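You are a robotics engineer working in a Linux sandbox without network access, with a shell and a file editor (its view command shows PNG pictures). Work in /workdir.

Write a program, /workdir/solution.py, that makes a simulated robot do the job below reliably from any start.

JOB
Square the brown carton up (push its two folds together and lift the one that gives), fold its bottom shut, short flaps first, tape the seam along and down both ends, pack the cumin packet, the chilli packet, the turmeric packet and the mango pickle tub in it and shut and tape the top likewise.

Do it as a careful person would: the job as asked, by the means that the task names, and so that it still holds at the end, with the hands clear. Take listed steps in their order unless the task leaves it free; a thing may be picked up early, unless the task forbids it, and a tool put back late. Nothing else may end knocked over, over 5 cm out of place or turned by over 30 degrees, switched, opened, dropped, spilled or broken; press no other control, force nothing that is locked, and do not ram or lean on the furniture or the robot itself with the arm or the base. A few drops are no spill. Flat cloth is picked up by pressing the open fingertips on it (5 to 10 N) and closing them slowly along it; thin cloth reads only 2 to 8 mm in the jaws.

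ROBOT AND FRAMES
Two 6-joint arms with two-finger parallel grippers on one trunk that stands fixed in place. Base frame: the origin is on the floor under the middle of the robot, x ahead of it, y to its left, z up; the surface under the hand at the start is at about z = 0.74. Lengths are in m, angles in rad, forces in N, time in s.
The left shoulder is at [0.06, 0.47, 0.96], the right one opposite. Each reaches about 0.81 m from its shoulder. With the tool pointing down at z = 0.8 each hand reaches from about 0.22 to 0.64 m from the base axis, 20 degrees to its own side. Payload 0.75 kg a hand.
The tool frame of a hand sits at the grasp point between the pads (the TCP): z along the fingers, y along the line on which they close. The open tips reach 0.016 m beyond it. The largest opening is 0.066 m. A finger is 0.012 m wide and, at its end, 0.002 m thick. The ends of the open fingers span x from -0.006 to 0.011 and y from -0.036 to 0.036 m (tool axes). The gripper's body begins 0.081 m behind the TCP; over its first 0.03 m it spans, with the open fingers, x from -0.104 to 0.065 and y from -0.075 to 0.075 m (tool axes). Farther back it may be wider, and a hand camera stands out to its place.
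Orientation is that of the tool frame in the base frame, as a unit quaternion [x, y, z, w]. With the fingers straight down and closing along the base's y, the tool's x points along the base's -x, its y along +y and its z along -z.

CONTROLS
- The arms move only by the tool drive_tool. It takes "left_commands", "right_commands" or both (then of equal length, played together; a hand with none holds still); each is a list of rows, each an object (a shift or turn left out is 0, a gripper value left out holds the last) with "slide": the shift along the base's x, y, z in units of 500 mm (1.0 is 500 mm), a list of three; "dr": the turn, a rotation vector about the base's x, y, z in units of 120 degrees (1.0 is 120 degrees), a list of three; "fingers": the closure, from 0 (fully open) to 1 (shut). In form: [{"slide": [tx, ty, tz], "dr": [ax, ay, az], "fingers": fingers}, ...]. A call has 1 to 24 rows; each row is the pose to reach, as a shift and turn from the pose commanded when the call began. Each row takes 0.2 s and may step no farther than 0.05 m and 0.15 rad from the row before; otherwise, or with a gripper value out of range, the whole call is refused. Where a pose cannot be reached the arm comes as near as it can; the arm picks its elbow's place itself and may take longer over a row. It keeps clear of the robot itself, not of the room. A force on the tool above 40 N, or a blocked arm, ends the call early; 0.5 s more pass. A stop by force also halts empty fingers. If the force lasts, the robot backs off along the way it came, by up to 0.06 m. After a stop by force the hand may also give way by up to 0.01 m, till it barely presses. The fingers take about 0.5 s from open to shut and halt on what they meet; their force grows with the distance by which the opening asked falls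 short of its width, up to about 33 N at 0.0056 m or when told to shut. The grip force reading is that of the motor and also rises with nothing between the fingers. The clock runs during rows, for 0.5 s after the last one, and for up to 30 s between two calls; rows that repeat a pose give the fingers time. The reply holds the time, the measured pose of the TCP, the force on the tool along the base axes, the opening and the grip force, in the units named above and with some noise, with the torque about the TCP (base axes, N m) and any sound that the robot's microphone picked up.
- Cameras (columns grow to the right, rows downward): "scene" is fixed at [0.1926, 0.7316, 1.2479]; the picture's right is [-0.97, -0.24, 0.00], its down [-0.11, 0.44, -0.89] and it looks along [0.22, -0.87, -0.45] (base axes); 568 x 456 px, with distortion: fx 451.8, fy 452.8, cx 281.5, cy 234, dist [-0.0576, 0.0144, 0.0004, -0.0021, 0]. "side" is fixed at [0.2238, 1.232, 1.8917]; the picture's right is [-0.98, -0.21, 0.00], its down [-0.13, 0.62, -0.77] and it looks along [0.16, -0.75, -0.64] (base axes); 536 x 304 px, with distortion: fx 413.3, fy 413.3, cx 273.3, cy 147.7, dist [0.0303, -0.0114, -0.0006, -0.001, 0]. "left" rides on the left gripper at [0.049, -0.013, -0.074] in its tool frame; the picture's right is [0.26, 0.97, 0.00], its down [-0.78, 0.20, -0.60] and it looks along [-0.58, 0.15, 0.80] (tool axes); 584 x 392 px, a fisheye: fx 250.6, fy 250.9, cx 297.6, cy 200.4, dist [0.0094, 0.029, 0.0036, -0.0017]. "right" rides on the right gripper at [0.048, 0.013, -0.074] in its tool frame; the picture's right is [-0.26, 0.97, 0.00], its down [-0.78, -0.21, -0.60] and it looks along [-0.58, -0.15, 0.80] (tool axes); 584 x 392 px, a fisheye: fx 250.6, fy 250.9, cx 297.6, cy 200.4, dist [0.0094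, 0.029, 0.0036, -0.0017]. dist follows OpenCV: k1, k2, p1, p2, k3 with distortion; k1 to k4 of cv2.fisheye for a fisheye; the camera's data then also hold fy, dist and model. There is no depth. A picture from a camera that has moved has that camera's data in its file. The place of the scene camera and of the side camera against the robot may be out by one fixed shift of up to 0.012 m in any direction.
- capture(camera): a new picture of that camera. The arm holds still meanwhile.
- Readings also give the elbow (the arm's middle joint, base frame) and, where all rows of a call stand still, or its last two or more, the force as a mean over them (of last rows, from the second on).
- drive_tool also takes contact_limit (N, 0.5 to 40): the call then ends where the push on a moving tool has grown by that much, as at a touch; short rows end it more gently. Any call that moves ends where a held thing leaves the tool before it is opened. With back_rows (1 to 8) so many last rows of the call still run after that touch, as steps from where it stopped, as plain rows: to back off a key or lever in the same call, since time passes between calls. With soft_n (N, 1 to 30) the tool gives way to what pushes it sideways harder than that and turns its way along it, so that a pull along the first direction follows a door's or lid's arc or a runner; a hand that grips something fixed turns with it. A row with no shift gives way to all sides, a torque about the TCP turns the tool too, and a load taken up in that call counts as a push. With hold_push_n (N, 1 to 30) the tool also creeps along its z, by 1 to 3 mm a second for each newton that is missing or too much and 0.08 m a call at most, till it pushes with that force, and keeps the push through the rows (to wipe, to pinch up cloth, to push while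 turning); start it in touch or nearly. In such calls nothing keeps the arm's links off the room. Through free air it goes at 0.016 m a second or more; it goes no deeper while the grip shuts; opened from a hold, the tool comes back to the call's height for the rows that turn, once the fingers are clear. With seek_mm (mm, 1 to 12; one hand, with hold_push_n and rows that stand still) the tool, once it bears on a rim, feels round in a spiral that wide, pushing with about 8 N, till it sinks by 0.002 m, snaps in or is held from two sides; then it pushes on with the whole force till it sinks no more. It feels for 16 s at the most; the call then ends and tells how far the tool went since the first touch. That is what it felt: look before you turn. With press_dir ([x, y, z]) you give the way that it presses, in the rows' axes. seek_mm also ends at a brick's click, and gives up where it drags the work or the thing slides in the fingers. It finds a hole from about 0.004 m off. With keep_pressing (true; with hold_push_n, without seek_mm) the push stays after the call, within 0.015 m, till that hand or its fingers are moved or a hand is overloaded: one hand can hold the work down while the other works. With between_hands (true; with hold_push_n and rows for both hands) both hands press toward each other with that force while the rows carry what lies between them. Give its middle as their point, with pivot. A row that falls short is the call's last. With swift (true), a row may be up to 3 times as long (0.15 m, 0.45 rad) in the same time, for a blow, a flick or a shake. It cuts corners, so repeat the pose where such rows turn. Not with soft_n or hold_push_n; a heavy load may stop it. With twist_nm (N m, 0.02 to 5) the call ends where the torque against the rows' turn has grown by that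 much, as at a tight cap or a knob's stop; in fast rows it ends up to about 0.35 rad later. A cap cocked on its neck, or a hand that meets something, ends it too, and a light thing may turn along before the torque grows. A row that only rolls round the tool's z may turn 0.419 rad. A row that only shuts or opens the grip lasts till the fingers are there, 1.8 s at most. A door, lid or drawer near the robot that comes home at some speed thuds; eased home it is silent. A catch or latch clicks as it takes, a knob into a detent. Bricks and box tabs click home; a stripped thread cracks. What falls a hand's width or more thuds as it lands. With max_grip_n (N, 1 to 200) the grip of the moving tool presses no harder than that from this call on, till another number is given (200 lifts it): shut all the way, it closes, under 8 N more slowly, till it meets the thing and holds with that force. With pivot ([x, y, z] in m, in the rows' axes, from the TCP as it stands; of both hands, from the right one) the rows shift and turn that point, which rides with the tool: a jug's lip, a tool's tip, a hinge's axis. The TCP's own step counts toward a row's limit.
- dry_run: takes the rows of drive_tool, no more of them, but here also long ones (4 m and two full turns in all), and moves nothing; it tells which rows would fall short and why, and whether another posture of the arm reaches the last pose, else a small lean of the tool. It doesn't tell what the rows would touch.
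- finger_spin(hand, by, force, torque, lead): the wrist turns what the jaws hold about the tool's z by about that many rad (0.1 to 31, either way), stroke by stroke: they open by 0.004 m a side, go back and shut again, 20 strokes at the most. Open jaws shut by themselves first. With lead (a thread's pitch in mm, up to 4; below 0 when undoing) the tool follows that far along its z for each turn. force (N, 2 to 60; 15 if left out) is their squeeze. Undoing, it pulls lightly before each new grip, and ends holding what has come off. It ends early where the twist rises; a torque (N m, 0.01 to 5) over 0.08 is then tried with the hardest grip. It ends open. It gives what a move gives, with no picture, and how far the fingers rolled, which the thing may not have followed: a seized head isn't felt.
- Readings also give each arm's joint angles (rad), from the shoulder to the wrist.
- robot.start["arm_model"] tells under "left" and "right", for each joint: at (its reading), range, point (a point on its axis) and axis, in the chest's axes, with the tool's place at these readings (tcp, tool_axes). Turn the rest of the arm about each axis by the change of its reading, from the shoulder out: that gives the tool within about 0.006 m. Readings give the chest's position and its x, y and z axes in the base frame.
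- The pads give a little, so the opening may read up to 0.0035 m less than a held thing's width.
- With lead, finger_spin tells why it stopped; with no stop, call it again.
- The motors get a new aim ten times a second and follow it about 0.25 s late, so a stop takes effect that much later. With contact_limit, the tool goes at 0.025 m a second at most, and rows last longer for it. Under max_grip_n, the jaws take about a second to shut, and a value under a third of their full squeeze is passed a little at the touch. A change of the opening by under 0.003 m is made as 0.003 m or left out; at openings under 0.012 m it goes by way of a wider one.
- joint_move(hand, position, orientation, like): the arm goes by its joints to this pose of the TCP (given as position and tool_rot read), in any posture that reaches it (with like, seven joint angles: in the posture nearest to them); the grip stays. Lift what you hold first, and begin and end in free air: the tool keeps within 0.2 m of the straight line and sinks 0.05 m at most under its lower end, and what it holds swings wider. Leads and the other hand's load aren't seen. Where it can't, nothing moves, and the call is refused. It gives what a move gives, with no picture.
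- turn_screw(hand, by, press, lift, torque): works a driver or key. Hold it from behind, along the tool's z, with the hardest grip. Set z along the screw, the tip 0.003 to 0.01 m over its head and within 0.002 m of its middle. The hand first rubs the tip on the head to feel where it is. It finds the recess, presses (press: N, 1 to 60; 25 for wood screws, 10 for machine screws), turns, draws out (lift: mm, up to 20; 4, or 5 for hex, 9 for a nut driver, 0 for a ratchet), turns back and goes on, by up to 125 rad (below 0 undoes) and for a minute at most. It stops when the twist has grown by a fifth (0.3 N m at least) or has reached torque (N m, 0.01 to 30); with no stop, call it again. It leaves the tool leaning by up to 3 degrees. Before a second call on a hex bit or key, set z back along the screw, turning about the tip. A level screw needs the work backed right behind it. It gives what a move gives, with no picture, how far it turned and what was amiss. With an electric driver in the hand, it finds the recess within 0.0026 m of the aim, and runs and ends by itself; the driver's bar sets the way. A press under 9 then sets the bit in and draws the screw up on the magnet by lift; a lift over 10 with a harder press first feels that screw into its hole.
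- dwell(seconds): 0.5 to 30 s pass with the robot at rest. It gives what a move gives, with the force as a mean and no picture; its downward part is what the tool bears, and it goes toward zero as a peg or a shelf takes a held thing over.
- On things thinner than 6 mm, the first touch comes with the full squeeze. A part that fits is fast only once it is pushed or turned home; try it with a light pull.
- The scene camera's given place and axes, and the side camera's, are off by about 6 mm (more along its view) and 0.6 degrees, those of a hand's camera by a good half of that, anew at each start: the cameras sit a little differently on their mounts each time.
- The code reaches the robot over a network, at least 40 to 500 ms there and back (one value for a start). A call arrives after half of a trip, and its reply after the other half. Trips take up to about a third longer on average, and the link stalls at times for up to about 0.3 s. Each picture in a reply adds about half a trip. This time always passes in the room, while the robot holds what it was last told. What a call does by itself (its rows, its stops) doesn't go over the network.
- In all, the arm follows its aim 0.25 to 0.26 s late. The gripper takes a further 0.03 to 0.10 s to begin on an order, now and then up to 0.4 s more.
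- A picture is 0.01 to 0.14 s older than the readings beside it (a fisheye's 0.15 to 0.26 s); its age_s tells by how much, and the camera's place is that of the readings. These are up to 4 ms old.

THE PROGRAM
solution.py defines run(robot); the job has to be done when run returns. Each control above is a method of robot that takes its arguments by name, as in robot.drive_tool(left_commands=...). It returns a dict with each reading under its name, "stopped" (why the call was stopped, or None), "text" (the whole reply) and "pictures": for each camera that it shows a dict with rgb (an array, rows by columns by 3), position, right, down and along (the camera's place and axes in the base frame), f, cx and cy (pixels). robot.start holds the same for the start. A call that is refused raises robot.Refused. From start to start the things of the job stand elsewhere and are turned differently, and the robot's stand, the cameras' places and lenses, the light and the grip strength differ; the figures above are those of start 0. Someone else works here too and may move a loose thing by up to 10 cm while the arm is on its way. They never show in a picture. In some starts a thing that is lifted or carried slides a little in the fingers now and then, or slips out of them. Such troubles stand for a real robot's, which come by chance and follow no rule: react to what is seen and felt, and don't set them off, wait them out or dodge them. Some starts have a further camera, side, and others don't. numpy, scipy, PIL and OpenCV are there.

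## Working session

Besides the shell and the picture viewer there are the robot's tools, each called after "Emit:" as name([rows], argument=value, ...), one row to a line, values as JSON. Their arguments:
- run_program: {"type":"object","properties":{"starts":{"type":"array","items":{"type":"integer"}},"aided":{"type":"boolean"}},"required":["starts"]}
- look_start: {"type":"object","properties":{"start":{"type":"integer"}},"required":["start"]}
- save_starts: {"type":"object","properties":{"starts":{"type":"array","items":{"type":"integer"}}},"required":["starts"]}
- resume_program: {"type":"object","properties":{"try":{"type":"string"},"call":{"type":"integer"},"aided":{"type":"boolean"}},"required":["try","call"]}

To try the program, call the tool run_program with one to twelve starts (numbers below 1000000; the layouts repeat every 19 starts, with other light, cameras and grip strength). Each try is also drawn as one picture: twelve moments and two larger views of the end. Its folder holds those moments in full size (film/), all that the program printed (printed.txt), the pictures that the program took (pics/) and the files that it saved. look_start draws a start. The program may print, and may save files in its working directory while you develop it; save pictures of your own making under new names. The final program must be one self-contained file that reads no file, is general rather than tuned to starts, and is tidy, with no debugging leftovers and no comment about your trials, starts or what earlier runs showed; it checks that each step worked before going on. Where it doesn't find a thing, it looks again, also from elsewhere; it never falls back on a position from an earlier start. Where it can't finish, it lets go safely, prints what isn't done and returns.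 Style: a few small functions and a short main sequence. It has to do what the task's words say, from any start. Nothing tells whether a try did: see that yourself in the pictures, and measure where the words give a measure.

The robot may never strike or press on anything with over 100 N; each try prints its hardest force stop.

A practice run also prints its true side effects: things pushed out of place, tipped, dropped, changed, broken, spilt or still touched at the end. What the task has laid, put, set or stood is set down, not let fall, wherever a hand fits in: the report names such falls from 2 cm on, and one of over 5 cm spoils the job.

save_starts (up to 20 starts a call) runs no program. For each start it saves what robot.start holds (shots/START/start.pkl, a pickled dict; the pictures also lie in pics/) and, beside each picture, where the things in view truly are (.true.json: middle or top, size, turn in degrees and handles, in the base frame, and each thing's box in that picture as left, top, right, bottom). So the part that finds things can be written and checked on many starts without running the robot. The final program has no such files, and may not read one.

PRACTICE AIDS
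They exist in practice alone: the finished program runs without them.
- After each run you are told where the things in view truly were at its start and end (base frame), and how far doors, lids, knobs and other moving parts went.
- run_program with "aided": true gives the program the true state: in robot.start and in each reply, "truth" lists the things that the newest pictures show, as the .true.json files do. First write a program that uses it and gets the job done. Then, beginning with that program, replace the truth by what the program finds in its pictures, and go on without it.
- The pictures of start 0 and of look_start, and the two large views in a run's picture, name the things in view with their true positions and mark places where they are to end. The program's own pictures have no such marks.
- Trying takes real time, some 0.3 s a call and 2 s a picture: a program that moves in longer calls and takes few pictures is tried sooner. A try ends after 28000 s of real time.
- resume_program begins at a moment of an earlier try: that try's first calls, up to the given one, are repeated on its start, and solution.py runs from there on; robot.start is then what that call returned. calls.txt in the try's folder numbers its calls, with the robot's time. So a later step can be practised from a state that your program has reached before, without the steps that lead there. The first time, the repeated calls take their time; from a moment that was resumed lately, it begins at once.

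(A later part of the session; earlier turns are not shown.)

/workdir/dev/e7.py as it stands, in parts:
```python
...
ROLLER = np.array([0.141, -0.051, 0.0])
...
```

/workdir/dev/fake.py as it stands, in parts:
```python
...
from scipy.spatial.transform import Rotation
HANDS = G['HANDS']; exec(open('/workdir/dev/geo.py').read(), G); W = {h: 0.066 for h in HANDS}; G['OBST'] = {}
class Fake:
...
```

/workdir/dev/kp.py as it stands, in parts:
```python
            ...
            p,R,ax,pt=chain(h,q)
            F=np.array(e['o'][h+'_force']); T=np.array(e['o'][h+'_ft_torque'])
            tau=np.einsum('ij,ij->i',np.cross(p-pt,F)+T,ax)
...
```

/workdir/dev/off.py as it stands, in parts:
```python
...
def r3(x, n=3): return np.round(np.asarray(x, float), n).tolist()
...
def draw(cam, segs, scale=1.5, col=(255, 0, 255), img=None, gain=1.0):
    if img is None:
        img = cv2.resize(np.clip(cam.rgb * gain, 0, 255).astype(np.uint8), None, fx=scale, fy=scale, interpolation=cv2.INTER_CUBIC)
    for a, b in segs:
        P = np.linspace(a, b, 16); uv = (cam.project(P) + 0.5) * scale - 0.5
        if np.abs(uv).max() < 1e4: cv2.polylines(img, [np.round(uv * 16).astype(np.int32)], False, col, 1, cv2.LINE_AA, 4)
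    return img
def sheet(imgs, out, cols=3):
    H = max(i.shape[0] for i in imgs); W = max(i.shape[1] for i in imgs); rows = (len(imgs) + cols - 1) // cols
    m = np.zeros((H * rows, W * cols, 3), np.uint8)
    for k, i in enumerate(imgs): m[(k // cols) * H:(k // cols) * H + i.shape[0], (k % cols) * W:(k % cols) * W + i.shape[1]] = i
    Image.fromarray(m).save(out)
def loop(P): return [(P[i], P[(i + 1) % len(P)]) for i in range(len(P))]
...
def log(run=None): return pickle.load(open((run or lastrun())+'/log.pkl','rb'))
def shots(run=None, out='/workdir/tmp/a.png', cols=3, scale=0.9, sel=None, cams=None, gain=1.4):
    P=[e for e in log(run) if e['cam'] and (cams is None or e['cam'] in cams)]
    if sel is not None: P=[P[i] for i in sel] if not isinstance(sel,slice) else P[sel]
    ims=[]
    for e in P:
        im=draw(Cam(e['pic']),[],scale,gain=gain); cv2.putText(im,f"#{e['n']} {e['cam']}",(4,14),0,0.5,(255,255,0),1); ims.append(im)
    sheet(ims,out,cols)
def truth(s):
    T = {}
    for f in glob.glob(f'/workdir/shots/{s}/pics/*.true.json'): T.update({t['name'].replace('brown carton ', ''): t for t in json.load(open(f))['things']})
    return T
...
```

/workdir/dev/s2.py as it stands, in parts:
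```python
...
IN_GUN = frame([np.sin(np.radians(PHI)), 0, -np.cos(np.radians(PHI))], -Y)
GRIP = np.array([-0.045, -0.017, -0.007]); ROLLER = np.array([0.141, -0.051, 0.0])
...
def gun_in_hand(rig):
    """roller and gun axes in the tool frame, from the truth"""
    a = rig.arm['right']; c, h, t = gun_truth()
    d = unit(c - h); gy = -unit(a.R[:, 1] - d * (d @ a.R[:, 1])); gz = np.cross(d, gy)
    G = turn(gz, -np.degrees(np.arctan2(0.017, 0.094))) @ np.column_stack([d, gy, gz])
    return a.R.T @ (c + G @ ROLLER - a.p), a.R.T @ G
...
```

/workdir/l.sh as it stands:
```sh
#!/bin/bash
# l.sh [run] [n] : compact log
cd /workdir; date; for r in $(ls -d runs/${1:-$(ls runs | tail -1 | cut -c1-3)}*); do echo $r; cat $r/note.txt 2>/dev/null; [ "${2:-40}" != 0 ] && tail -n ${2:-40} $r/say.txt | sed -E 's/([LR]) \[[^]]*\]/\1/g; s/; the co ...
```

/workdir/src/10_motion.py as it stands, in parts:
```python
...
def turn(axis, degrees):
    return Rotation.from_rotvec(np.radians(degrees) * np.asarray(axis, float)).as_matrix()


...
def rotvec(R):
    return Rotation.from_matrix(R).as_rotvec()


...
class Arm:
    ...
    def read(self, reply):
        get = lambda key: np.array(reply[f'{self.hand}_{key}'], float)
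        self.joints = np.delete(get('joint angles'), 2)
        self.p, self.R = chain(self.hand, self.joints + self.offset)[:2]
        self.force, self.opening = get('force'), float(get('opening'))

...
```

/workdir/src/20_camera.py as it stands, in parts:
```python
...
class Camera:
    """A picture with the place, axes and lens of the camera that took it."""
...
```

```bash
cd /workdir; ./l.sh 047 200 | sed -E "s/\{'back bottom.*//; s/\(array\(//" | cut -c1-170 | grep -v '^\(left\|right\|chest\|time\|stops\)' ; rm -f tmp/a.png; python3 -c "exec(open('dev/off.py').read()); shots(scale=0.6,cols=4)"
```

```text
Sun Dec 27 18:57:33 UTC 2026
runs/047_start4
#134 271s L e[-2,4,6] 0d F[-6,5,-3] o20 C [0.334, -0.113, 0.792] 178 90   
#136 276s R e[2,-5,5] 1d F[1,-0,-5] o20 C [0.334, -0.113, 0.792] 178 90   
#137 278s L e[4,-1,-2] 0d F[-7,11,-2] o53 R e[-2,2,-1] 0d F[8,6,3] o66 C [0.334, -0.113, 0.792] 178 90   
#138 279s L e[0,-2,-3] 0d F[1,-1,4] o53 C [0.334, -0.113, 0.792] 178 90   
#139 281s L e[1,-1,-3] 0d F[8,-11,3] o2 C [0.334, -0.111, 0.795] 178 91   
#140 283s L e[-0,1,2] 0d F[-10,12,-2] o2 C [0.259, -0.068, 0.793] 134 88   
    [ 0.315, -0.013,  0.   ]), 134.0) 
#141 286s L e[0,-1,2] 0d F[-10,17,-3] o2 C [0.213, -0.001, 0.793] 90 88   
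    [ 0.292, -0.001,  0.   ]), 90.0) 
#142 287s L e[1,-2,2] 1d F[-5,8,0] o46 C [0.214, 0.0, 0.792] 90 90   
#143 289s L e[-1,-0,-4] 1d F[-7,9,-4] o46 C [0.214, 0.0, 0.792] 90 90   
   swung [0.29 0.   0.  ] [ 0.291, -0.001,  0.   ]), 90.0) 
#144 291s L e[0,4,4] 1d F[14,-6,2] o66 C [0.214, 0.0, 0.792] 90 90   
#145 293s L e[-1,-3,4] 0d F[-10,6,2] o66 C [0.214, 0.0, 0.792] 90 90   
#147 295s L e[2,-0,-1] 0d F[-10,7,4] o66 C [0.214, 0.0, 0.792] 90 90   
#148 296s L e[2,-2,-0] 0d F[4,-1,1] o50 C [0.214, 0.0, 0.792] 90 90   
    cumin packet [0.567, 0.15, 0.758] -139.0 0 True [ 0.291, -0.001,  0.   ]), 90.0) 
#149 297s L e[-1,-1,-5] 1d F[-0,-0,-7] o47 C [0.214, 0.0, 0.792] 90 90   
    cumin packet [0.564, 0.152, 0.784] -139.0 1 True [ 0.291, -0.001,  0.   ]), 90.0) 
#150 300s L e[1,1,0] 0d F[2,-0,-5] o47 C [0.214, 0.0, 0.792] 90 90   
    cumin packet [0.543, 0.179, 1.002] -139.0 0 True [ 0.291, -0.001,  0.   ]), 90.0) 
#152 303s L e[-2,-1,3] 1d F[-4,12,-4] o47 C [0.214, 0.0, 0.792] 90 90   
#153 304s L e[-1,-0,-1] 0d F[-0,-2,4] o47 C [0.214, 0.0, 0.792] 90 90   
    cumin packet [0.29, 0.012, 0.955] -90.0 1 True [ 0.291, -0.001,  0.   ]), 90.0) 
#154 307s L e[4,3,2] 1d F[2,-1,3] o47 C [0.214, 0.0, 0.792] 90 90   
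    cumin packet [0.322, 0.025, 0.838] -89.0 1 True [ 0.291, -0.001,  0.   ]), 90.0) 
#155 308s L e[4,4,0] 1d F[0,-1,2] o47 C [0.214, 0.0, 0.792] 90 90   
    cumin packet [0.322, 0.026, 0.777] -89.0 1 True [ 0.291, -0.001,  0.   ]), 90.0) 
#156 310s L e[4,3,4] 1d F[-2,4,8] o47 C [0.214, 0.0, 0.793] 90 90   
    cumin packet [0.323, 0.025, 0.771] -89.0 1 True [ 0.291, -0.001,  0.   ]), 90.0) 
#157 311s L e[6,3,4] 1d F[0,0,7] o63 C [0.215, 0.0, 0.793] 90 90   
    cumin packet [0.323, 0.022, 0.764] -89.0 6 True [ 0.291, -0.001,  0.   ]), 90.0) 
#158 312s L e[4,2,1] 1d F[1,-4,-6] o63 C [0.214, 0.0, 0.792] 90 90   
#159 313s L e[2,2,3] 1d F[-5,12,1] o0 C [0.214, 0.0, 0.792] 90 90   
#160 314s L e[2,2,2] 1d F[0,-1,3] o0 C [0.214, 0.0, 0.792] 90 90   
    cumin packet [0.323, 0.021, 0.764] -89.0 6 True [ 0.291, -0.001,  0.   ]), 90.0) 
#161 317s L e[0,-1,2] 0d F[4,-12,-3] o66 C [0.216, 0.013, 0.792] 91 90   
    cumin packet [0.323, 0.079, 0.765] -95.0 0 True [0.293, 0.014, 0.   ]), 91.0) 
#162 318s L e[2,2,3] 1d F[-4,11,3] o46 C [0.216, 0.013, 0.792] 91 90   
#163 320s L e[-1,-0,-0] 0d F[0,-2,-4] o46 C [0.216, 0.013, 0.792] 91 90   
    cumin packet [0.323, 0.079, 0.765] -95.0 0 True [0.293, 0.014, 0.   ]), 91.0) 
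#164 322s L e[3,4,2] 1d F[-12,12,-3] o66 C [0.216, 0.013, 0.792] 91 90   
#165 324s L e[1,-4,1] 1d F[-11,12,3] o66 C [0.216, 0.013, 0.792] 91 90   
#167 325s L e[-1,-6,12] 1d F[-13,11,8] o66 C [0.216, 0.013, 0.792] 91 90   
#168 327s L e[1,-12,13] 2d F[-8,6,12] o51 C [0.216, 0.013, 0.792] 91 90   
    chilli packet [0.574, 0.022, 0.761] -84.0 9 True [0.293, 0.014, 0.   ]), 91.0) 
#169 329s L e[-1,8,-11] 2d F[1,-2,-1] o11 C [0.216, 0.013, 0.792] 91 90   
    chilli packet [0.574, 0.024, 0.758] -84.0 0 True [0.293, 0.014, 0.   ]), 91.0) 
#170 331s L e[0,-3,-2] 0d F[1,-2,-4] o0 C [0.216, 0.013, 0.792] 91 90   
    chilli packet [0.575, 0.016, 0.758] -83.0 0 True [0.293, 0.014, 0.   ]), 91.0) 
#172 333s L e[-4,0,-1] 0d F[5,-16,2] o0 C [0.216, 0.013, 0.792] 91 90   
#173 334s L e[-3,-2,-1] 0d F[-0,-1,3] o0 C [0.216, 0.013, 0.792] 91 90   
    chilli packet [0.575, 0.016, 0.758] -83.0 0 True [0.293, 0.014, 0.   ]), 91.0) 
#174 337s L e[7,5,2] 1d F[1,-0,4] o0 C [0.216, 0.013, 0.792] 91 90   
    chilli packet [0.575, 0.016, 0.758] -83.0 0 True [0.293, 0.014, 0.   ]), 91.0) 
#175 339s L e[7,5,1] 1d F[1,-2,2] o0 C [0.216, 0.013, 0.792] 91 90   
    chilli packet [0.575, 0.016, 0.758] -83.0 0 True [0.293, 0.014, 0.   ]), 91.0) 
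#176 340s L e[8,3,4] 1d F[0,-0,6] o0 C [0.216, 0.013, 0.793] 91 90   
    chilli packet [0.575, 0.016, 0.758] -83.0 0 True [0.293, 0.014, 0.   ]), 91.0) 
#177 341s L e[9,4,4] 1d F[-3,9,6] o62 C [0.216, 0.013, 0.793] 91 90   
    chilli packet [0.575, 0.016, 0.758] -83.0 0 True [0.293, 0.014, 0.   ]), 91.0) 
#178 342s L e[8,4,1] 0d F[1,-1,-6] o62 C [0.216, 0.013, 0.792] 91 90   
#179 344s L e[7,3,1] 0d F[5,-12,-5] o0 C [0.216, 0.013, 0.792] 91 90   
#180 345s L e[7,5,1] 1d F[-1,1,4] o0 C [0.216, 0.013, 0.792] 91 90   
    chilli packet [0.575, 0.016, 0.758] -83.0 0 True [0.293, 0.014, 0.   ]), 91.0) 
#181 347s L e[7,4,1] 1d F[-4,11,3] o66 C [0.216, 0.013, 0.792] 91 90   
    chilli packet [0.575, 0.016, 0.758] -83.0 0 True [0.293, 0.014, 0.   ]), 91.0) 
#182 349s L e[7,6,-1] 0d F[4,-11,-5] o46 C [0.216, 0.013, 0.792] 91 90   
#183 351s L e[7,4,2] 0d F[1,-2,-5] o46 C [0.216, 0.013, 0.792] 91 90   
    chilli packet [0.575, 0.016, 0.758] -83.0 0 True [0.293, 0.014, 0.   ]), 91.0) 
#185 354s L e[6,3,1] 1d F[6,-5,2] o46 C [0.216, 0.013, 0.792] 91 90   
#186 356s R e[1,-0,0] 1d F[-12,-13,-4] o66 C [0.216, 0.013, 0.792] 91 90   
#187 358s R e[-0,2,0] 0d F[-10,-10,2] o66 C [0.216, 0.013, 0.792] 91 90   
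#189 360s R e[0,6,13] 2d F[-13,-10,8] o66 C [0.216, 0.013, 0.792] 91 90   
#190 362s R e[2,11,13] 2d F[-7,-3,13] o48 C [0.216, 0.013, 0.792] 91 90   
    turmeric packet [0.544, -0.043, 0.761] -87.0 8 True [0.293, 0.014, 0.   ]), 91.0) 
#191 363s R e[-1,-6,-15] 2d F[4,4,-6] o25 C [0.216, 0.013, 0.792] 91 90   
    turmeric packet [0.546, -0.05, 0.758] -82.0 0 True [0.293, 0.014, 0.   ]), 91.0) 
#192 365s R e[1,-3,1] 0d F[1,-0,-4] o0 C [0.216, 0.013, 0.792] 91 90   
    turmeric packet [0.546, -0.05, 0.758] -82.0 0 True [0.293, 0.014, 0.   ]), 91.0) 
#194 367s R e[-3,1,2] 0d F[5,13,3] o0 C [0.216, 0.013, 0.792] 91 90   
#195 368s R e[-2,2,0] 0d F[0,1,4] o0 C [0.216, 0.013, 0.792] 91 90   
    turmeric packet [0.546, -0.05, 0.758] -82.0 0 True [0.293, 0.014, 0.   ]), 91.0) 
#196 371s R e[4,-0,-2] 0d F[0,2,4] o0 C [0.216, 0.013, 0.792] 91 90   
    turmeric packet [0.546, -0.05, 0.758] -82.0 0 True [0.293, 0.014, 0.   ]), 91.0) 
#197 372s R e[5,-1,-3] 1d F[-0,-0,3] o0 C [0.216, 0.013, 0.792] 91 90   
    turmeric packet [0.546, -0.05, 0.758] -82.0 0 True [0.293, 0.014, 0.   ]), 91.0) 
#198 374s R e[8,1,3] 1d F[-1,0,8] o0 C [0.217, 0.013, 0.793] 91 90   
    turmeric packet [0.546, -0.05, 0.758] -82.0 0 True [0.293, 0.014, 0.   ]), 91.0) 
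#199 375s R e[9,-0,3] 1d F[-3,-5,8] o62 C [0.217, 0.013, 0.794] 91 91   
    turmeric packet [0.546, -0.05, 0.758] -82.0 0 True [0.293, 0.014, 0.   ]), 91.0) 
#200 377s R e[4,-0,-3] 0d F[0,0,-5] o62 C [0.216, 0.013, 0.792] 91 90   
    turmeric packet [0.546, -0.05, 0.758] -82.0 0 True [0.293, 0.014, 0.   ]), 91.0) 
#201 380s R e[6,-5,1] 1d F[-17,-9,-5] o66 C [0.216, 0.013, 0.792] 91 90   
#202 382s R e[0,1,-1] 0d F[-14,-8,0] o66 C [0.216, 0.013, 0.792] 91 90   
#204 384s R e[-1,2,-0] 0d F[-16,-9,3] o66 C [0.216, 0.013, 0.792] 91 90   
#205 385s R e[1,3,0] 0d F[-16,-10,2] o51 C [0.216, 0.013, 0.792] 91 90   
    mango pickle tub [0.612, -0.128, 0.774] 177.0 0 True [0.293, 0.014, 0.   ]), 91.0) 
#206 386s R e[-2,0,-9] 1d F[3,2,-7] o51 C [0.216, 0.013, 0.792] 91 90   
    mango pickle tub [0.609, -0.13, 0.795] 177.0 1 True [0.293, 0.014, 0.   ]), 91.0) 
#207 388s R e[3,0,3] 0d F[-1,-0,-7] o51 C [0.216, 0.013, 0.792] 91 90   
    mango pickle tub [0.572, -0.154, 1.019] 177.0 0 True [0.293, 0.014, 0.   ]), 91.0) 
#210 396s R e[-3,3,3] 0d F[-10,-19,-8] o51 C [0.216, 0.013, 0.792] 91 90   
#211 397s R e[-2,1,-3] 1d F[10,21,2] o51 C [0.216, 0.013, 0.792] 91 90   
    mango pickle tub [0.275, 0.014, 0.943] -35.0 18 True [0.293, 0.014, 0.   ]), 91.0) 
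#212 400s R e[4,-3,2] 1d F[1,1,1] o51 C [0.215, 0.013, 0.792] 90 90   
    mango pickle tub [0.243, 0.011, 0.827] -35.0 2 True [0.292, 0.014, 0.   ]), 90.0) 
#213 401s R e[3,-3,3] 1d F[0,2,2] o51 C [0.215, 0.014, 0.792] 90 90   
    mango pickle tub [0.243, 0.01, 0.791] -34.0 1 True [0.292, 0.014, 0.   ]), 90.0) 
#214 402s R e[3,-3,2] 1d F[1,2,2] o51 C [0.215, 0.014, 0.792] 90 90   
    mango pickle tub [0.242, 0.01, 0.78] -35.0 1 True [0.291, 0.014, 0.   ]), 90.0) 
#215 404s R e[2,-4,1] 0d F[1,1,2] o63 C [0.215, 0.014, 0.792] 90 90   
    mango pickle tub [0.243, 0.011, 0.778] -35.0 0 True [0.291, 0.014, 0.   ]), 90.0) 
#216 406s R e[3,-2,4] 1d F[-8,-17,-5] o63 C [0.215, 0.014, 0.792] 90 90   
    mango pickle tub [0.243, 0.011, 0.778] -35.0 0 True [0.291, 0.014, 0.   ]), 90.0) 
#219 415s R e[2,-3,5] 1d F[7,4,2] o63 C [0.215, 0.014, 0.792] 90 90   
```

View /workdir/tmp/a.png

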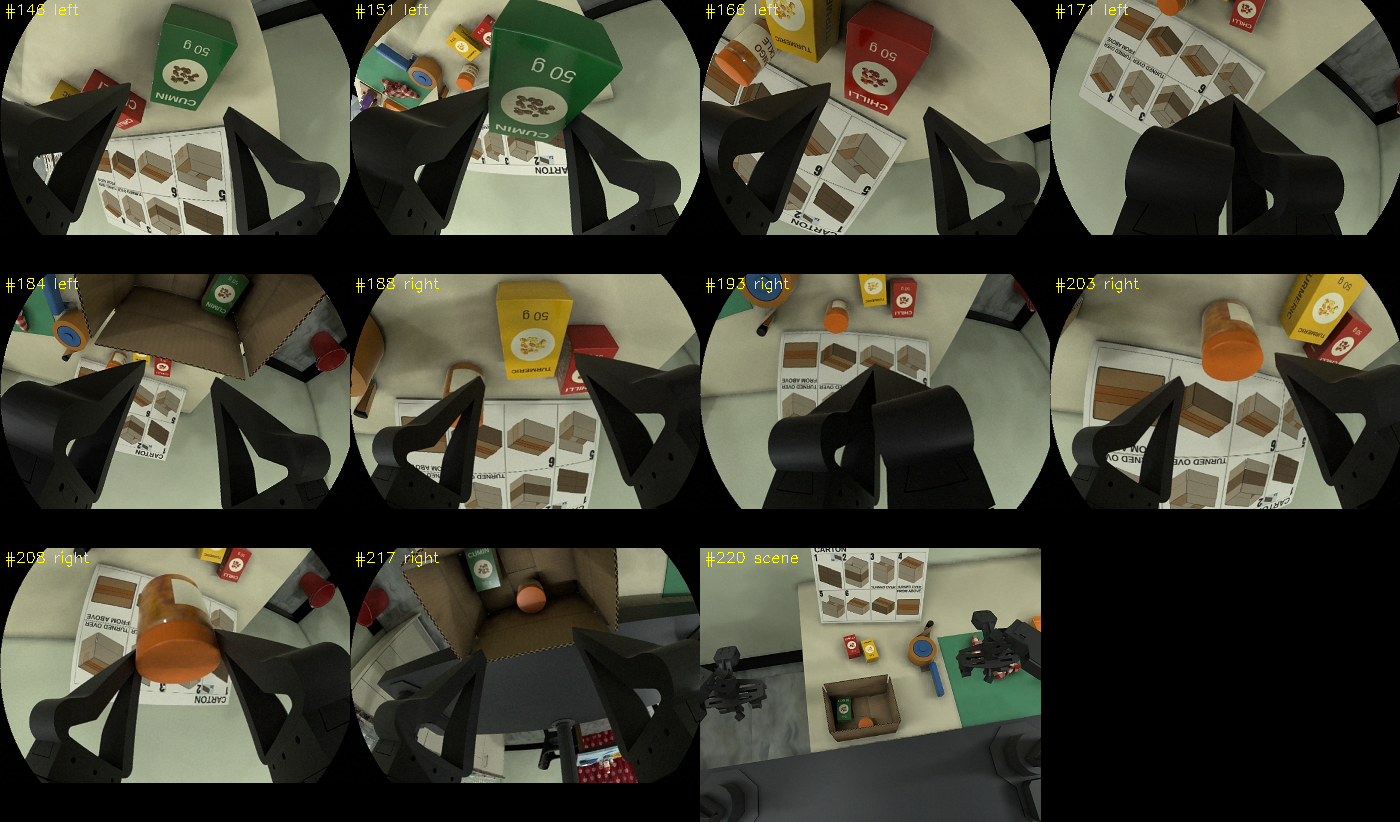

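```bash
cd /workdir; python3 - <<'E'
exec(open('dev/off.py').read()); exec(open('dev/geo.py').read())
L=log('runs/047_start4')
for e in L:
    if e['n'] in (147,165,167,168,187,189,204):
        h='left' if e['n']<185 else 'right'; s=e['state'][h]
        print(e['n'],r3(s['q'],2),'err',r3(s['joints']+s['offset']-s['q'],3),e['o'][h+'_ft_torque'])
        p,R=s['p'],s['R']
        print('   tips',[r3(p+R@[x,y,0.016]) for x in(-0.006,0.011) for y in(-0.034,0.034)])
ims=[]
for e in L:
    if e['n'] in (166,188):
        i=L.index(e); h=e['cam']; s=L[i-1]['state'][h]
        cam=Camera(e['pic'],h,s['joints'],e['bias']); segs=[]
        for k in('chilli packet','turmeric packet'):
            t=L[i-1]['TRUTH'][k]; Q=turn(Z,t['yaw'])
            segs+=loop([np.array(t['centre'])+Q@[a*0.024,b*0.0425,0.018] for a,b in((1,1),(1,-1),(-1,-1),(-1,1))])
        for y in(-0.033,0.033): segs.append((s['p']+s['R']@[-0.006,y,0.016],s['p']+s['R']@[0.011,y,0.016]))
        ims.append(draw(cam,segs,1.3,gain=1.5))
sheet(ims,'tmp/a.png',2)
E
```

```text
147 [0.53, 0.88, 1.2, 0.23, 0.66, -0.48] err [-0.003, -0.001, 0.001, 0.004, -0.008, -0.003] [0.08, 0.15, 0.02]
   tips [[0.558, 0.108, 0.765], [0.609, 0.153, 0.765], [0.548, 0.12, 0.758], [0.599, 0.165, 0.758]]
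165 [0.81, 0.99, 0.93, -0.41, 0.79, 1.19] err [0.002, 0.008, -0.024, 0.007, 0.001, -0.016] [0.0, 0.15, 0.23]
   tips [[0.573, -0.002, 0.806], [0.566, 0.064, 0.791], [0.558, -0.005, 0.798], [0.552, 0.061, 0.783]]
167 [0.78, 1.16, 0.72, -0.39, 0.83, 1.15] err [0.01, -0.046, 0.018, 0.007, -0.024, 0.005] [-0.17, 0.0, 0.04]
   tips [[0.592, -0.009, 0.783], [0.585, 0.057, 0.768], [0.577, -0.012, 0.775], [0.571, 0.054, 0.759]]
168 [0.78, 1.16, 0.72, -0.39, 0.83, 1.15] err [0.017, -0.027, -0.021, -0.0, -0.014, 0.002] [-0.65, -0.07, -0.14]
   tips [[0.593, -0.015, 0.785], [0.587, 0.051, 0.77], [0.579, -0.018, 0.777], [0.573, 0.048, 0.761]]
187 [0.78, 0.89, 1.04, -0.26, 0.83, 0.61] err [0.004, 0.006, -0.014, 0.001, 0.007, -0.004] [-0.05, 0.16, 0.05]
   tips [[0.552, -0.08, 0.802], [0.531, -0.015, 0.802], [0.538, -0.085, 0.795], [0.517, -0.02, 0.795]]
189 [0.76, 1.04, 0.91, -0.26, 0.83, 0.59] err [0.013, -0.043, 0.007, 0.0, -0.017, 0.007] [0.21, 0.08, -0.04]
   tips [[0.57, -0.071, 0.778], [0.548, -0.006, 0.779], [0.555, -0.075, 0.771], [0.534, -0.011, 0.772]]
204 [0.56, 1.0, 0.89, -0.0, 0.82, 0.0] err [-0.001, -0.01, 0.014, 0.002, -0.001, -0.009] [-0.12, 0.09, -0.02]
   tips [[0.64, -0.145, 0.789], [0.604, -0.087, 0.789], [0.627, -0.153, 0.782], [0.591, -0.096, 0.782]]
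```

View /workdir/tmp/a.png

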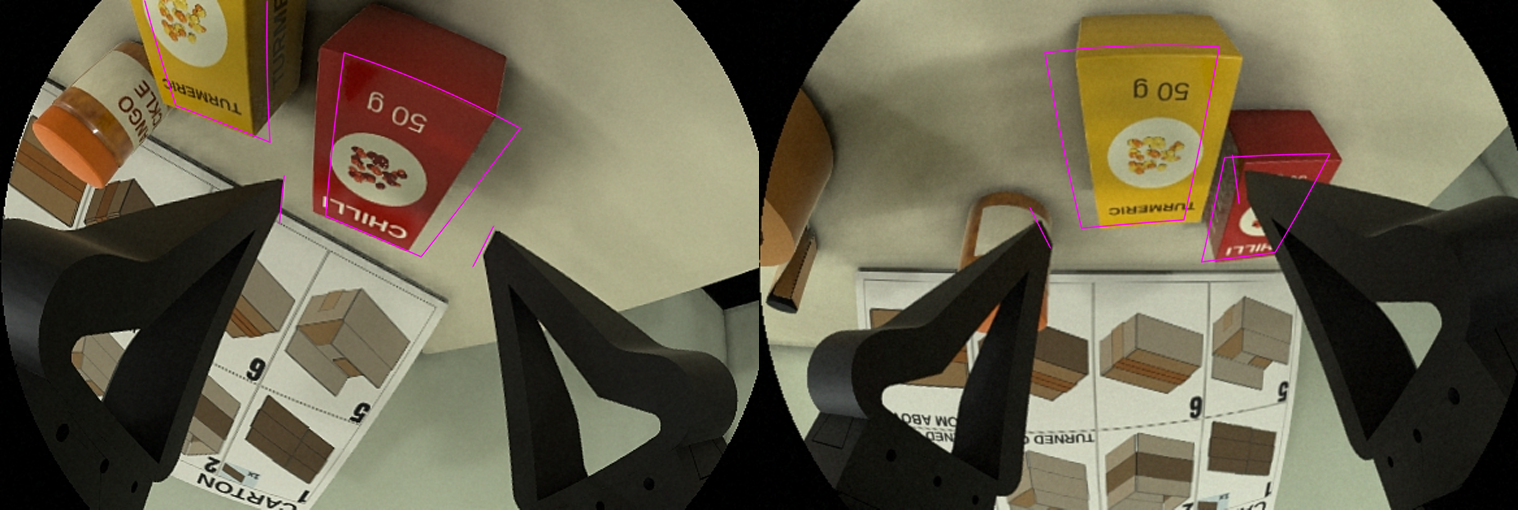

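```bash
cd /workdir; python3 - <<'E'
exec(open('dev/off.py').read())
for s in range(19):
    T=truth(s); out=[]
    for k,t in T.items():
        if 'packet' in k or 'tub' in k:
            Q=turn(Z,t['yaw']); C=np.array([np.array(t['centre'])+Q@[a*t['size'][0]/2,b*t['size'][1]/2,0] for a in(1,-1) for b in(1,-1)])
            out.append((C[:,0].min() if 'tub' not in k else t['centre'][0]-0.026,k[:3],t['centre'][1]))
    g=T.get('blue tape gun'); m=min(out)
    print(s,'nearest',r3(m[0]),m[1],m[2],'n',len(out),'gun',g and (g['centre'][:2],g['yaw']),'carton',T['brown carton']['centre'][:2] if 'brown carton' in T else None,[k for k in T if not any(w in k for w in('packet','tub','gun','flap','wall','inside','carton'))])
E
```

```text
0 nearest 0.461 cum 0.164 n 4 gun ([0.434, -0.271], 0.0) carton [0.335, 0.06] []
1 nearest 0.541 cum 0.12 n 4 gun ([0.419, -0.267], 0.0) carton [0.385, 0.07] []
2 nearest 0.537 tur 0.004 n 4 gun ([0.419, -0.217], 0.0) carton [0.385, 0.12] []
3 nearest 0.56 cum 0.124 n 4 gun ([0.421, -0.26], 4.0) carton [0.395, 0.065] []
4 nearest 0.491 tur -0.048 n 4 gun ([0.453, -0.262], -3.0) carton [0.324, 0.039] []
5 nearest 0.535 chi 0.055 n 4 gun ([0.415, -0.273], 1.0) carton [0.346, 0.079] []
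6 nearest 0.556 man 0.294 n 4 gun ([0.464, -0.166], 3.0) carton None []
7 nearest 0.522 chi 0.189 n 4 gun None carton [0.385, 0.17] ['mister bottle', 'mister pump', 'mister board', 'orange tray', 'duster']
8 nearest 0.541 cum 0.07 n 4 gun None carton [0.385, 0.02] ['mister bottle', 'mister board', 'mister pump', 'duster', 'orange tray']
9 nearest 0.503 chi 0.051 n 4 gun ([0.413, -0.257], -1.0) carton [0.358, 0.088] ['duster']
10 nearest 0.475 cum 0.132 n 4 gun ([0.414, -0.259], -2.0) carton [0.331, 0.037] []
11 nearest 0.531 tur -0.051 n 4 gun ([0.419, -0.267], 0.0) carton [0.385, 0.07] []
12 nearest 0.542 chi 0.037 n 4 gun ([0.423, -0.269], -2.0) carton [0.405, 0.071] ['duster']
13 nearest 0.523 tur -0.008 n 4 gun None carton [0.385, 0.12] ['mister bottle', 'mister pump', 'mister board', 'duster', 'orange tray', 'salt pot', 'coriander pot']
14 nearest 0.561 tur -0.045 n 4 gun None carton [0.403, 0.074] ['mister bottle', 'mister board', 'mister pump', 'duster', 'orange tray']
15 nearest 0.534 cum 0.14 n 4 gun ([0.419, -0.267], 0.0) carton [0.385, 0.07] []
16 nearest 0.542 chi 0.037 n 4 gun ([0.43, -0.256], -7.0) carton [0.39, 0.09] []
17 nearest 0.541 tur -0.047 n 4 gun None carton [0.385, 0.07] ['mister bottle', 'mister pump', 'mister board', 'orange tray', 'duster', 'coriander pot']
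18 nearest 0.525 tur -0.17 n 4 gun ([0.419, -0.317], 0.0) carton None []
```

```bash
cd /workdir; rm -f tmp/a.png; python3 - <<'E'
exec(open('dev/off.py').read())
import glob
for r in sorted(glob.glob('runs/0[34]*')):
    try: print(r[5:],[(e['n'],e['cam'][0]) for e in log(r) if e['cam']][:12])
    except Exception as x: print(r,x)
E
```

```text
030_start4 []
031_start1 [(3, 'l'), (5, 'l'), (7, 'l'), (10, 'l'), (13, 'l'), (15, 'l'), (17, 'l'), (20, 'l'), (23, 'l'), (26, 'l'), (28, 'l'), (30, 'l')]
031_start4 [(3, 'l'), (5, 'l'), (7, 'l'), (9, 'l'), (11, 'l'), (13, 'l'), (15, 'l'), (18, 'l'), (20, 'l'), (22, 'l'), (24, 'l'), (26, 'l')]
031_start7 [(3, 'l'), (5, 'l'), (7, 'l'), (9, 'l'), (12, 'l'), (15, 'l'), (17, 'l'), (19, 'l'), (22, 'l'), (24, 'l'), (26, 'l'), (28, 'l')]
032_start4 [(93, 's'), (94, 'l')]
033_start4 [(95, 's'), (98, 's'), (99, 'l'), (100, 'r')]
034_start4 [(99, 's'), (100, 'r')]
035_start4 [(95, 's'), (96, 'l'), (97, 'r')]
036_start4 [(95, 'r'), (105, 's'), (111, 's'), (112, 'l'), (115, 'l'), (118, 'l'), (119, 's')]
037_start4 [(121, 'l'), (124, 'l'), (126, 'l')]
038_start4 [(113, 's'), (115, 'l')]
039_start4 [(114, 's'), (116, 'l')]
040_start4 [(119, 'l')]
041_start4 [(133, 's')]
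042_start4 [(58, 's'), (72, 's')]
043_start4 []
044_start4 [(90, 's')]
045_start4 [(84, 's'), (87, 'l')]
046_start4 [(142, 'l'), (147, 'l'), (162, 'l'), (167, 'l'), (180, 'l'), (184, 'r'), (189, 'r'), (199, 'r'), (204, 'r'), (212, 'r'), (214, 's')]
047_start4 [(146, 'l'), (151, 'l'), (166, 'l'), (171, 'l'), (184, 'l'), (188, 'r'), (193, 'r'), (203, 'r'), (208, 'r'), (217, 'r'), (220, 's')]
```

```bash
cd /workdir; python3 - <<'E'
exec(open('dev/off.py').read())
np.set_printoptions(precision=3)
exec(open('dev/s2.py').read())
for r in ('036_start4','040_start4','041_start4'):
  L=log('runs/'+r)
  for e in L:
    if 'state' not in e or 'blue tape gun' not in e['TRUTH'] or e['TRUTH']['blue tape gun']['n']!=e['n'] or e['state']['right']['opening']>0.04: continue
    TRUTH=e['TRUTH']
    class A: pass
    a=A(); a.__dict__.update(e['state']['right']); rig=A(); rig.arm={'right':a}
    o,G=gun_in_hand(rig)
    print(r[:3],e['n'],r3((IN_GUN@o+GRIP-ROLLER)*1000,0),r3(np.degrees(rotvec(IN_GUN@G)),0),end=' | ')
print()
ims=[draw(Camera(e['pic']),[],1.0,gain=1.5) for r,n in (('036_start4',95),('035_start4',97),('040_start4',119),('036_start4',105)) for e in log('runs/'+r) if e['n']==n]
sheet(ims,'tmp/a.png',2)
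E
```

```text
036 89 [-2.0, -3.0, -5.0] [0.0, 1.0, 1.0] | 036 90 [-3.0, -2.0, -8.0] [0.0, 1.0, 0.0] | 036 91 [-0.0, -5.0, -5.0] [0.0, 1.0, 1.0] | 036 92 [0.0, -0.0, -0.0] [0.0, 1.0, 1.0] | 036 93 [-0.0, 2.0, -1.0] [0.0, 1.0, 2.0] | 036 94 [-0.0, 1.0, -0.0] [0.0, 1.0, 1.0] | 036 96 [1.0, 7.0, -3.0] [0.0, 1.0, 3.0] | 036 97 [3.0, 7.0, -3.0] [0.0, 1.0, 4.0] | 036 98 [1.0, 8.0, -2.0] [0.0, 1.0, 4.0] | 036 99 [2.0, 8.0, -3.0] [0.0, 1.0, 4.0] | 036 100 [1.0, 1.0, -4.0] [0.0, 2.0, 2.0] | 036 101 [1.0, 2.0, -6.0] [0.0, 2.0, 2.0] | 036 102 [0.0, 1.0, -5.0] [0.0, 2.0, 1.0] | 036 103 [1.0, 2.0, -3.0] [0.0, 1.0, 2.0] | 036 104 [0.0, 3.0, -3.0] [0.0, 1.0, 2.0] | 036 107 [-2.0, -1.0, -6.0] [0.0, 0.0, 1.0] | 036 108 [-3.0, 1.0, -8.0] [0.0, 1.0, 1.0] | 036 109 [-3.0, 2.0, 2.0] [-0.0, -2.0, 1.0] | 036 110 [-4.0, 21.0, 10.0] [-0.0, -5.0, 7.0] | 036 113 [-3.0, 17.0, 12.0] [-0.0, -6.0, 6.0] | 036 114 [-5.0, -4.0, 12.0] [0.0, -5.0, -0.0] | 036 116 [-4.0, -4.0, 8.0] [-0.0, -4.0, 0.0] | 036 117 [-5.0, -6.0, 8.0] [0.0, -5.0, -0.0] | 040 106 [-2.0, 0.0, -5.0] [-0.0, -0.0, 1.0] | 040 107 [-6.0, -13.0, -5.0] [0.0, -0.0, -3.0] | 040 108 [-5.0, -13.0, -5.0] [-0.0, 0.0, -3.0] | 040 109 [-5.0, -13.0, -4.0] [0.0, -0.0, -3.0] | 040 110 [-6.0, -13.0, -5.0] [0.0, -0.0, -4.0] | 040 111 [-6.0, -14.0, -6.0] [0.0, -0.0, -4.0] | 040 112 [-6.0, -13.0, -5.0] [0.0, -0.0, -3.0] | 040 113 [-5.0, -13.0, -4.0] [0.0, -0.0, -3.0] | 040 114 [-4.0, -13.0, -6.0] [-0.0, 0.0, -3.0] | 040 115 [-4.0, -12.0, -3.0] [0.0, -1.0, -2.0] | 040 116 [-5.0, -11.0, -8.0] [-0.0, 1.0, -2.0] | 040 117 [-8.0, -8.0, -8.0] [-0.0, 1.0, -1.0] | 040 118 [-7.0, -8.0, -7.0] [-0.0, 1.0, -1.0] | 041 118 [-8.0, -8.0, -7.0] [-0.0, 1.0, -2.0] | 041 119 [-2.0, -4.0, -23.0] [-0.0, 6.0, -0.0] | 041 120 [-2.0, -4.0, -23.0] [-0.0, 6.0, -0.0] | 041 121 [-2.0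, -7.0, -0.0] [0.0, -0.0, -1.0] | 041 125 [-422.0, 190.0, -130.0] [-12.0, 135.0, -5.0] | 041 130 [-69.0, -114.0, 275.0] [3.0, -46.0, -6.0] | 041 131 [-68.0, -109.0, 274.0] [2.0, -45.0, -5.0] | 041 132 [10.0, -272.0, 173.0] [2.0, -26.0, -10.0] | 
```

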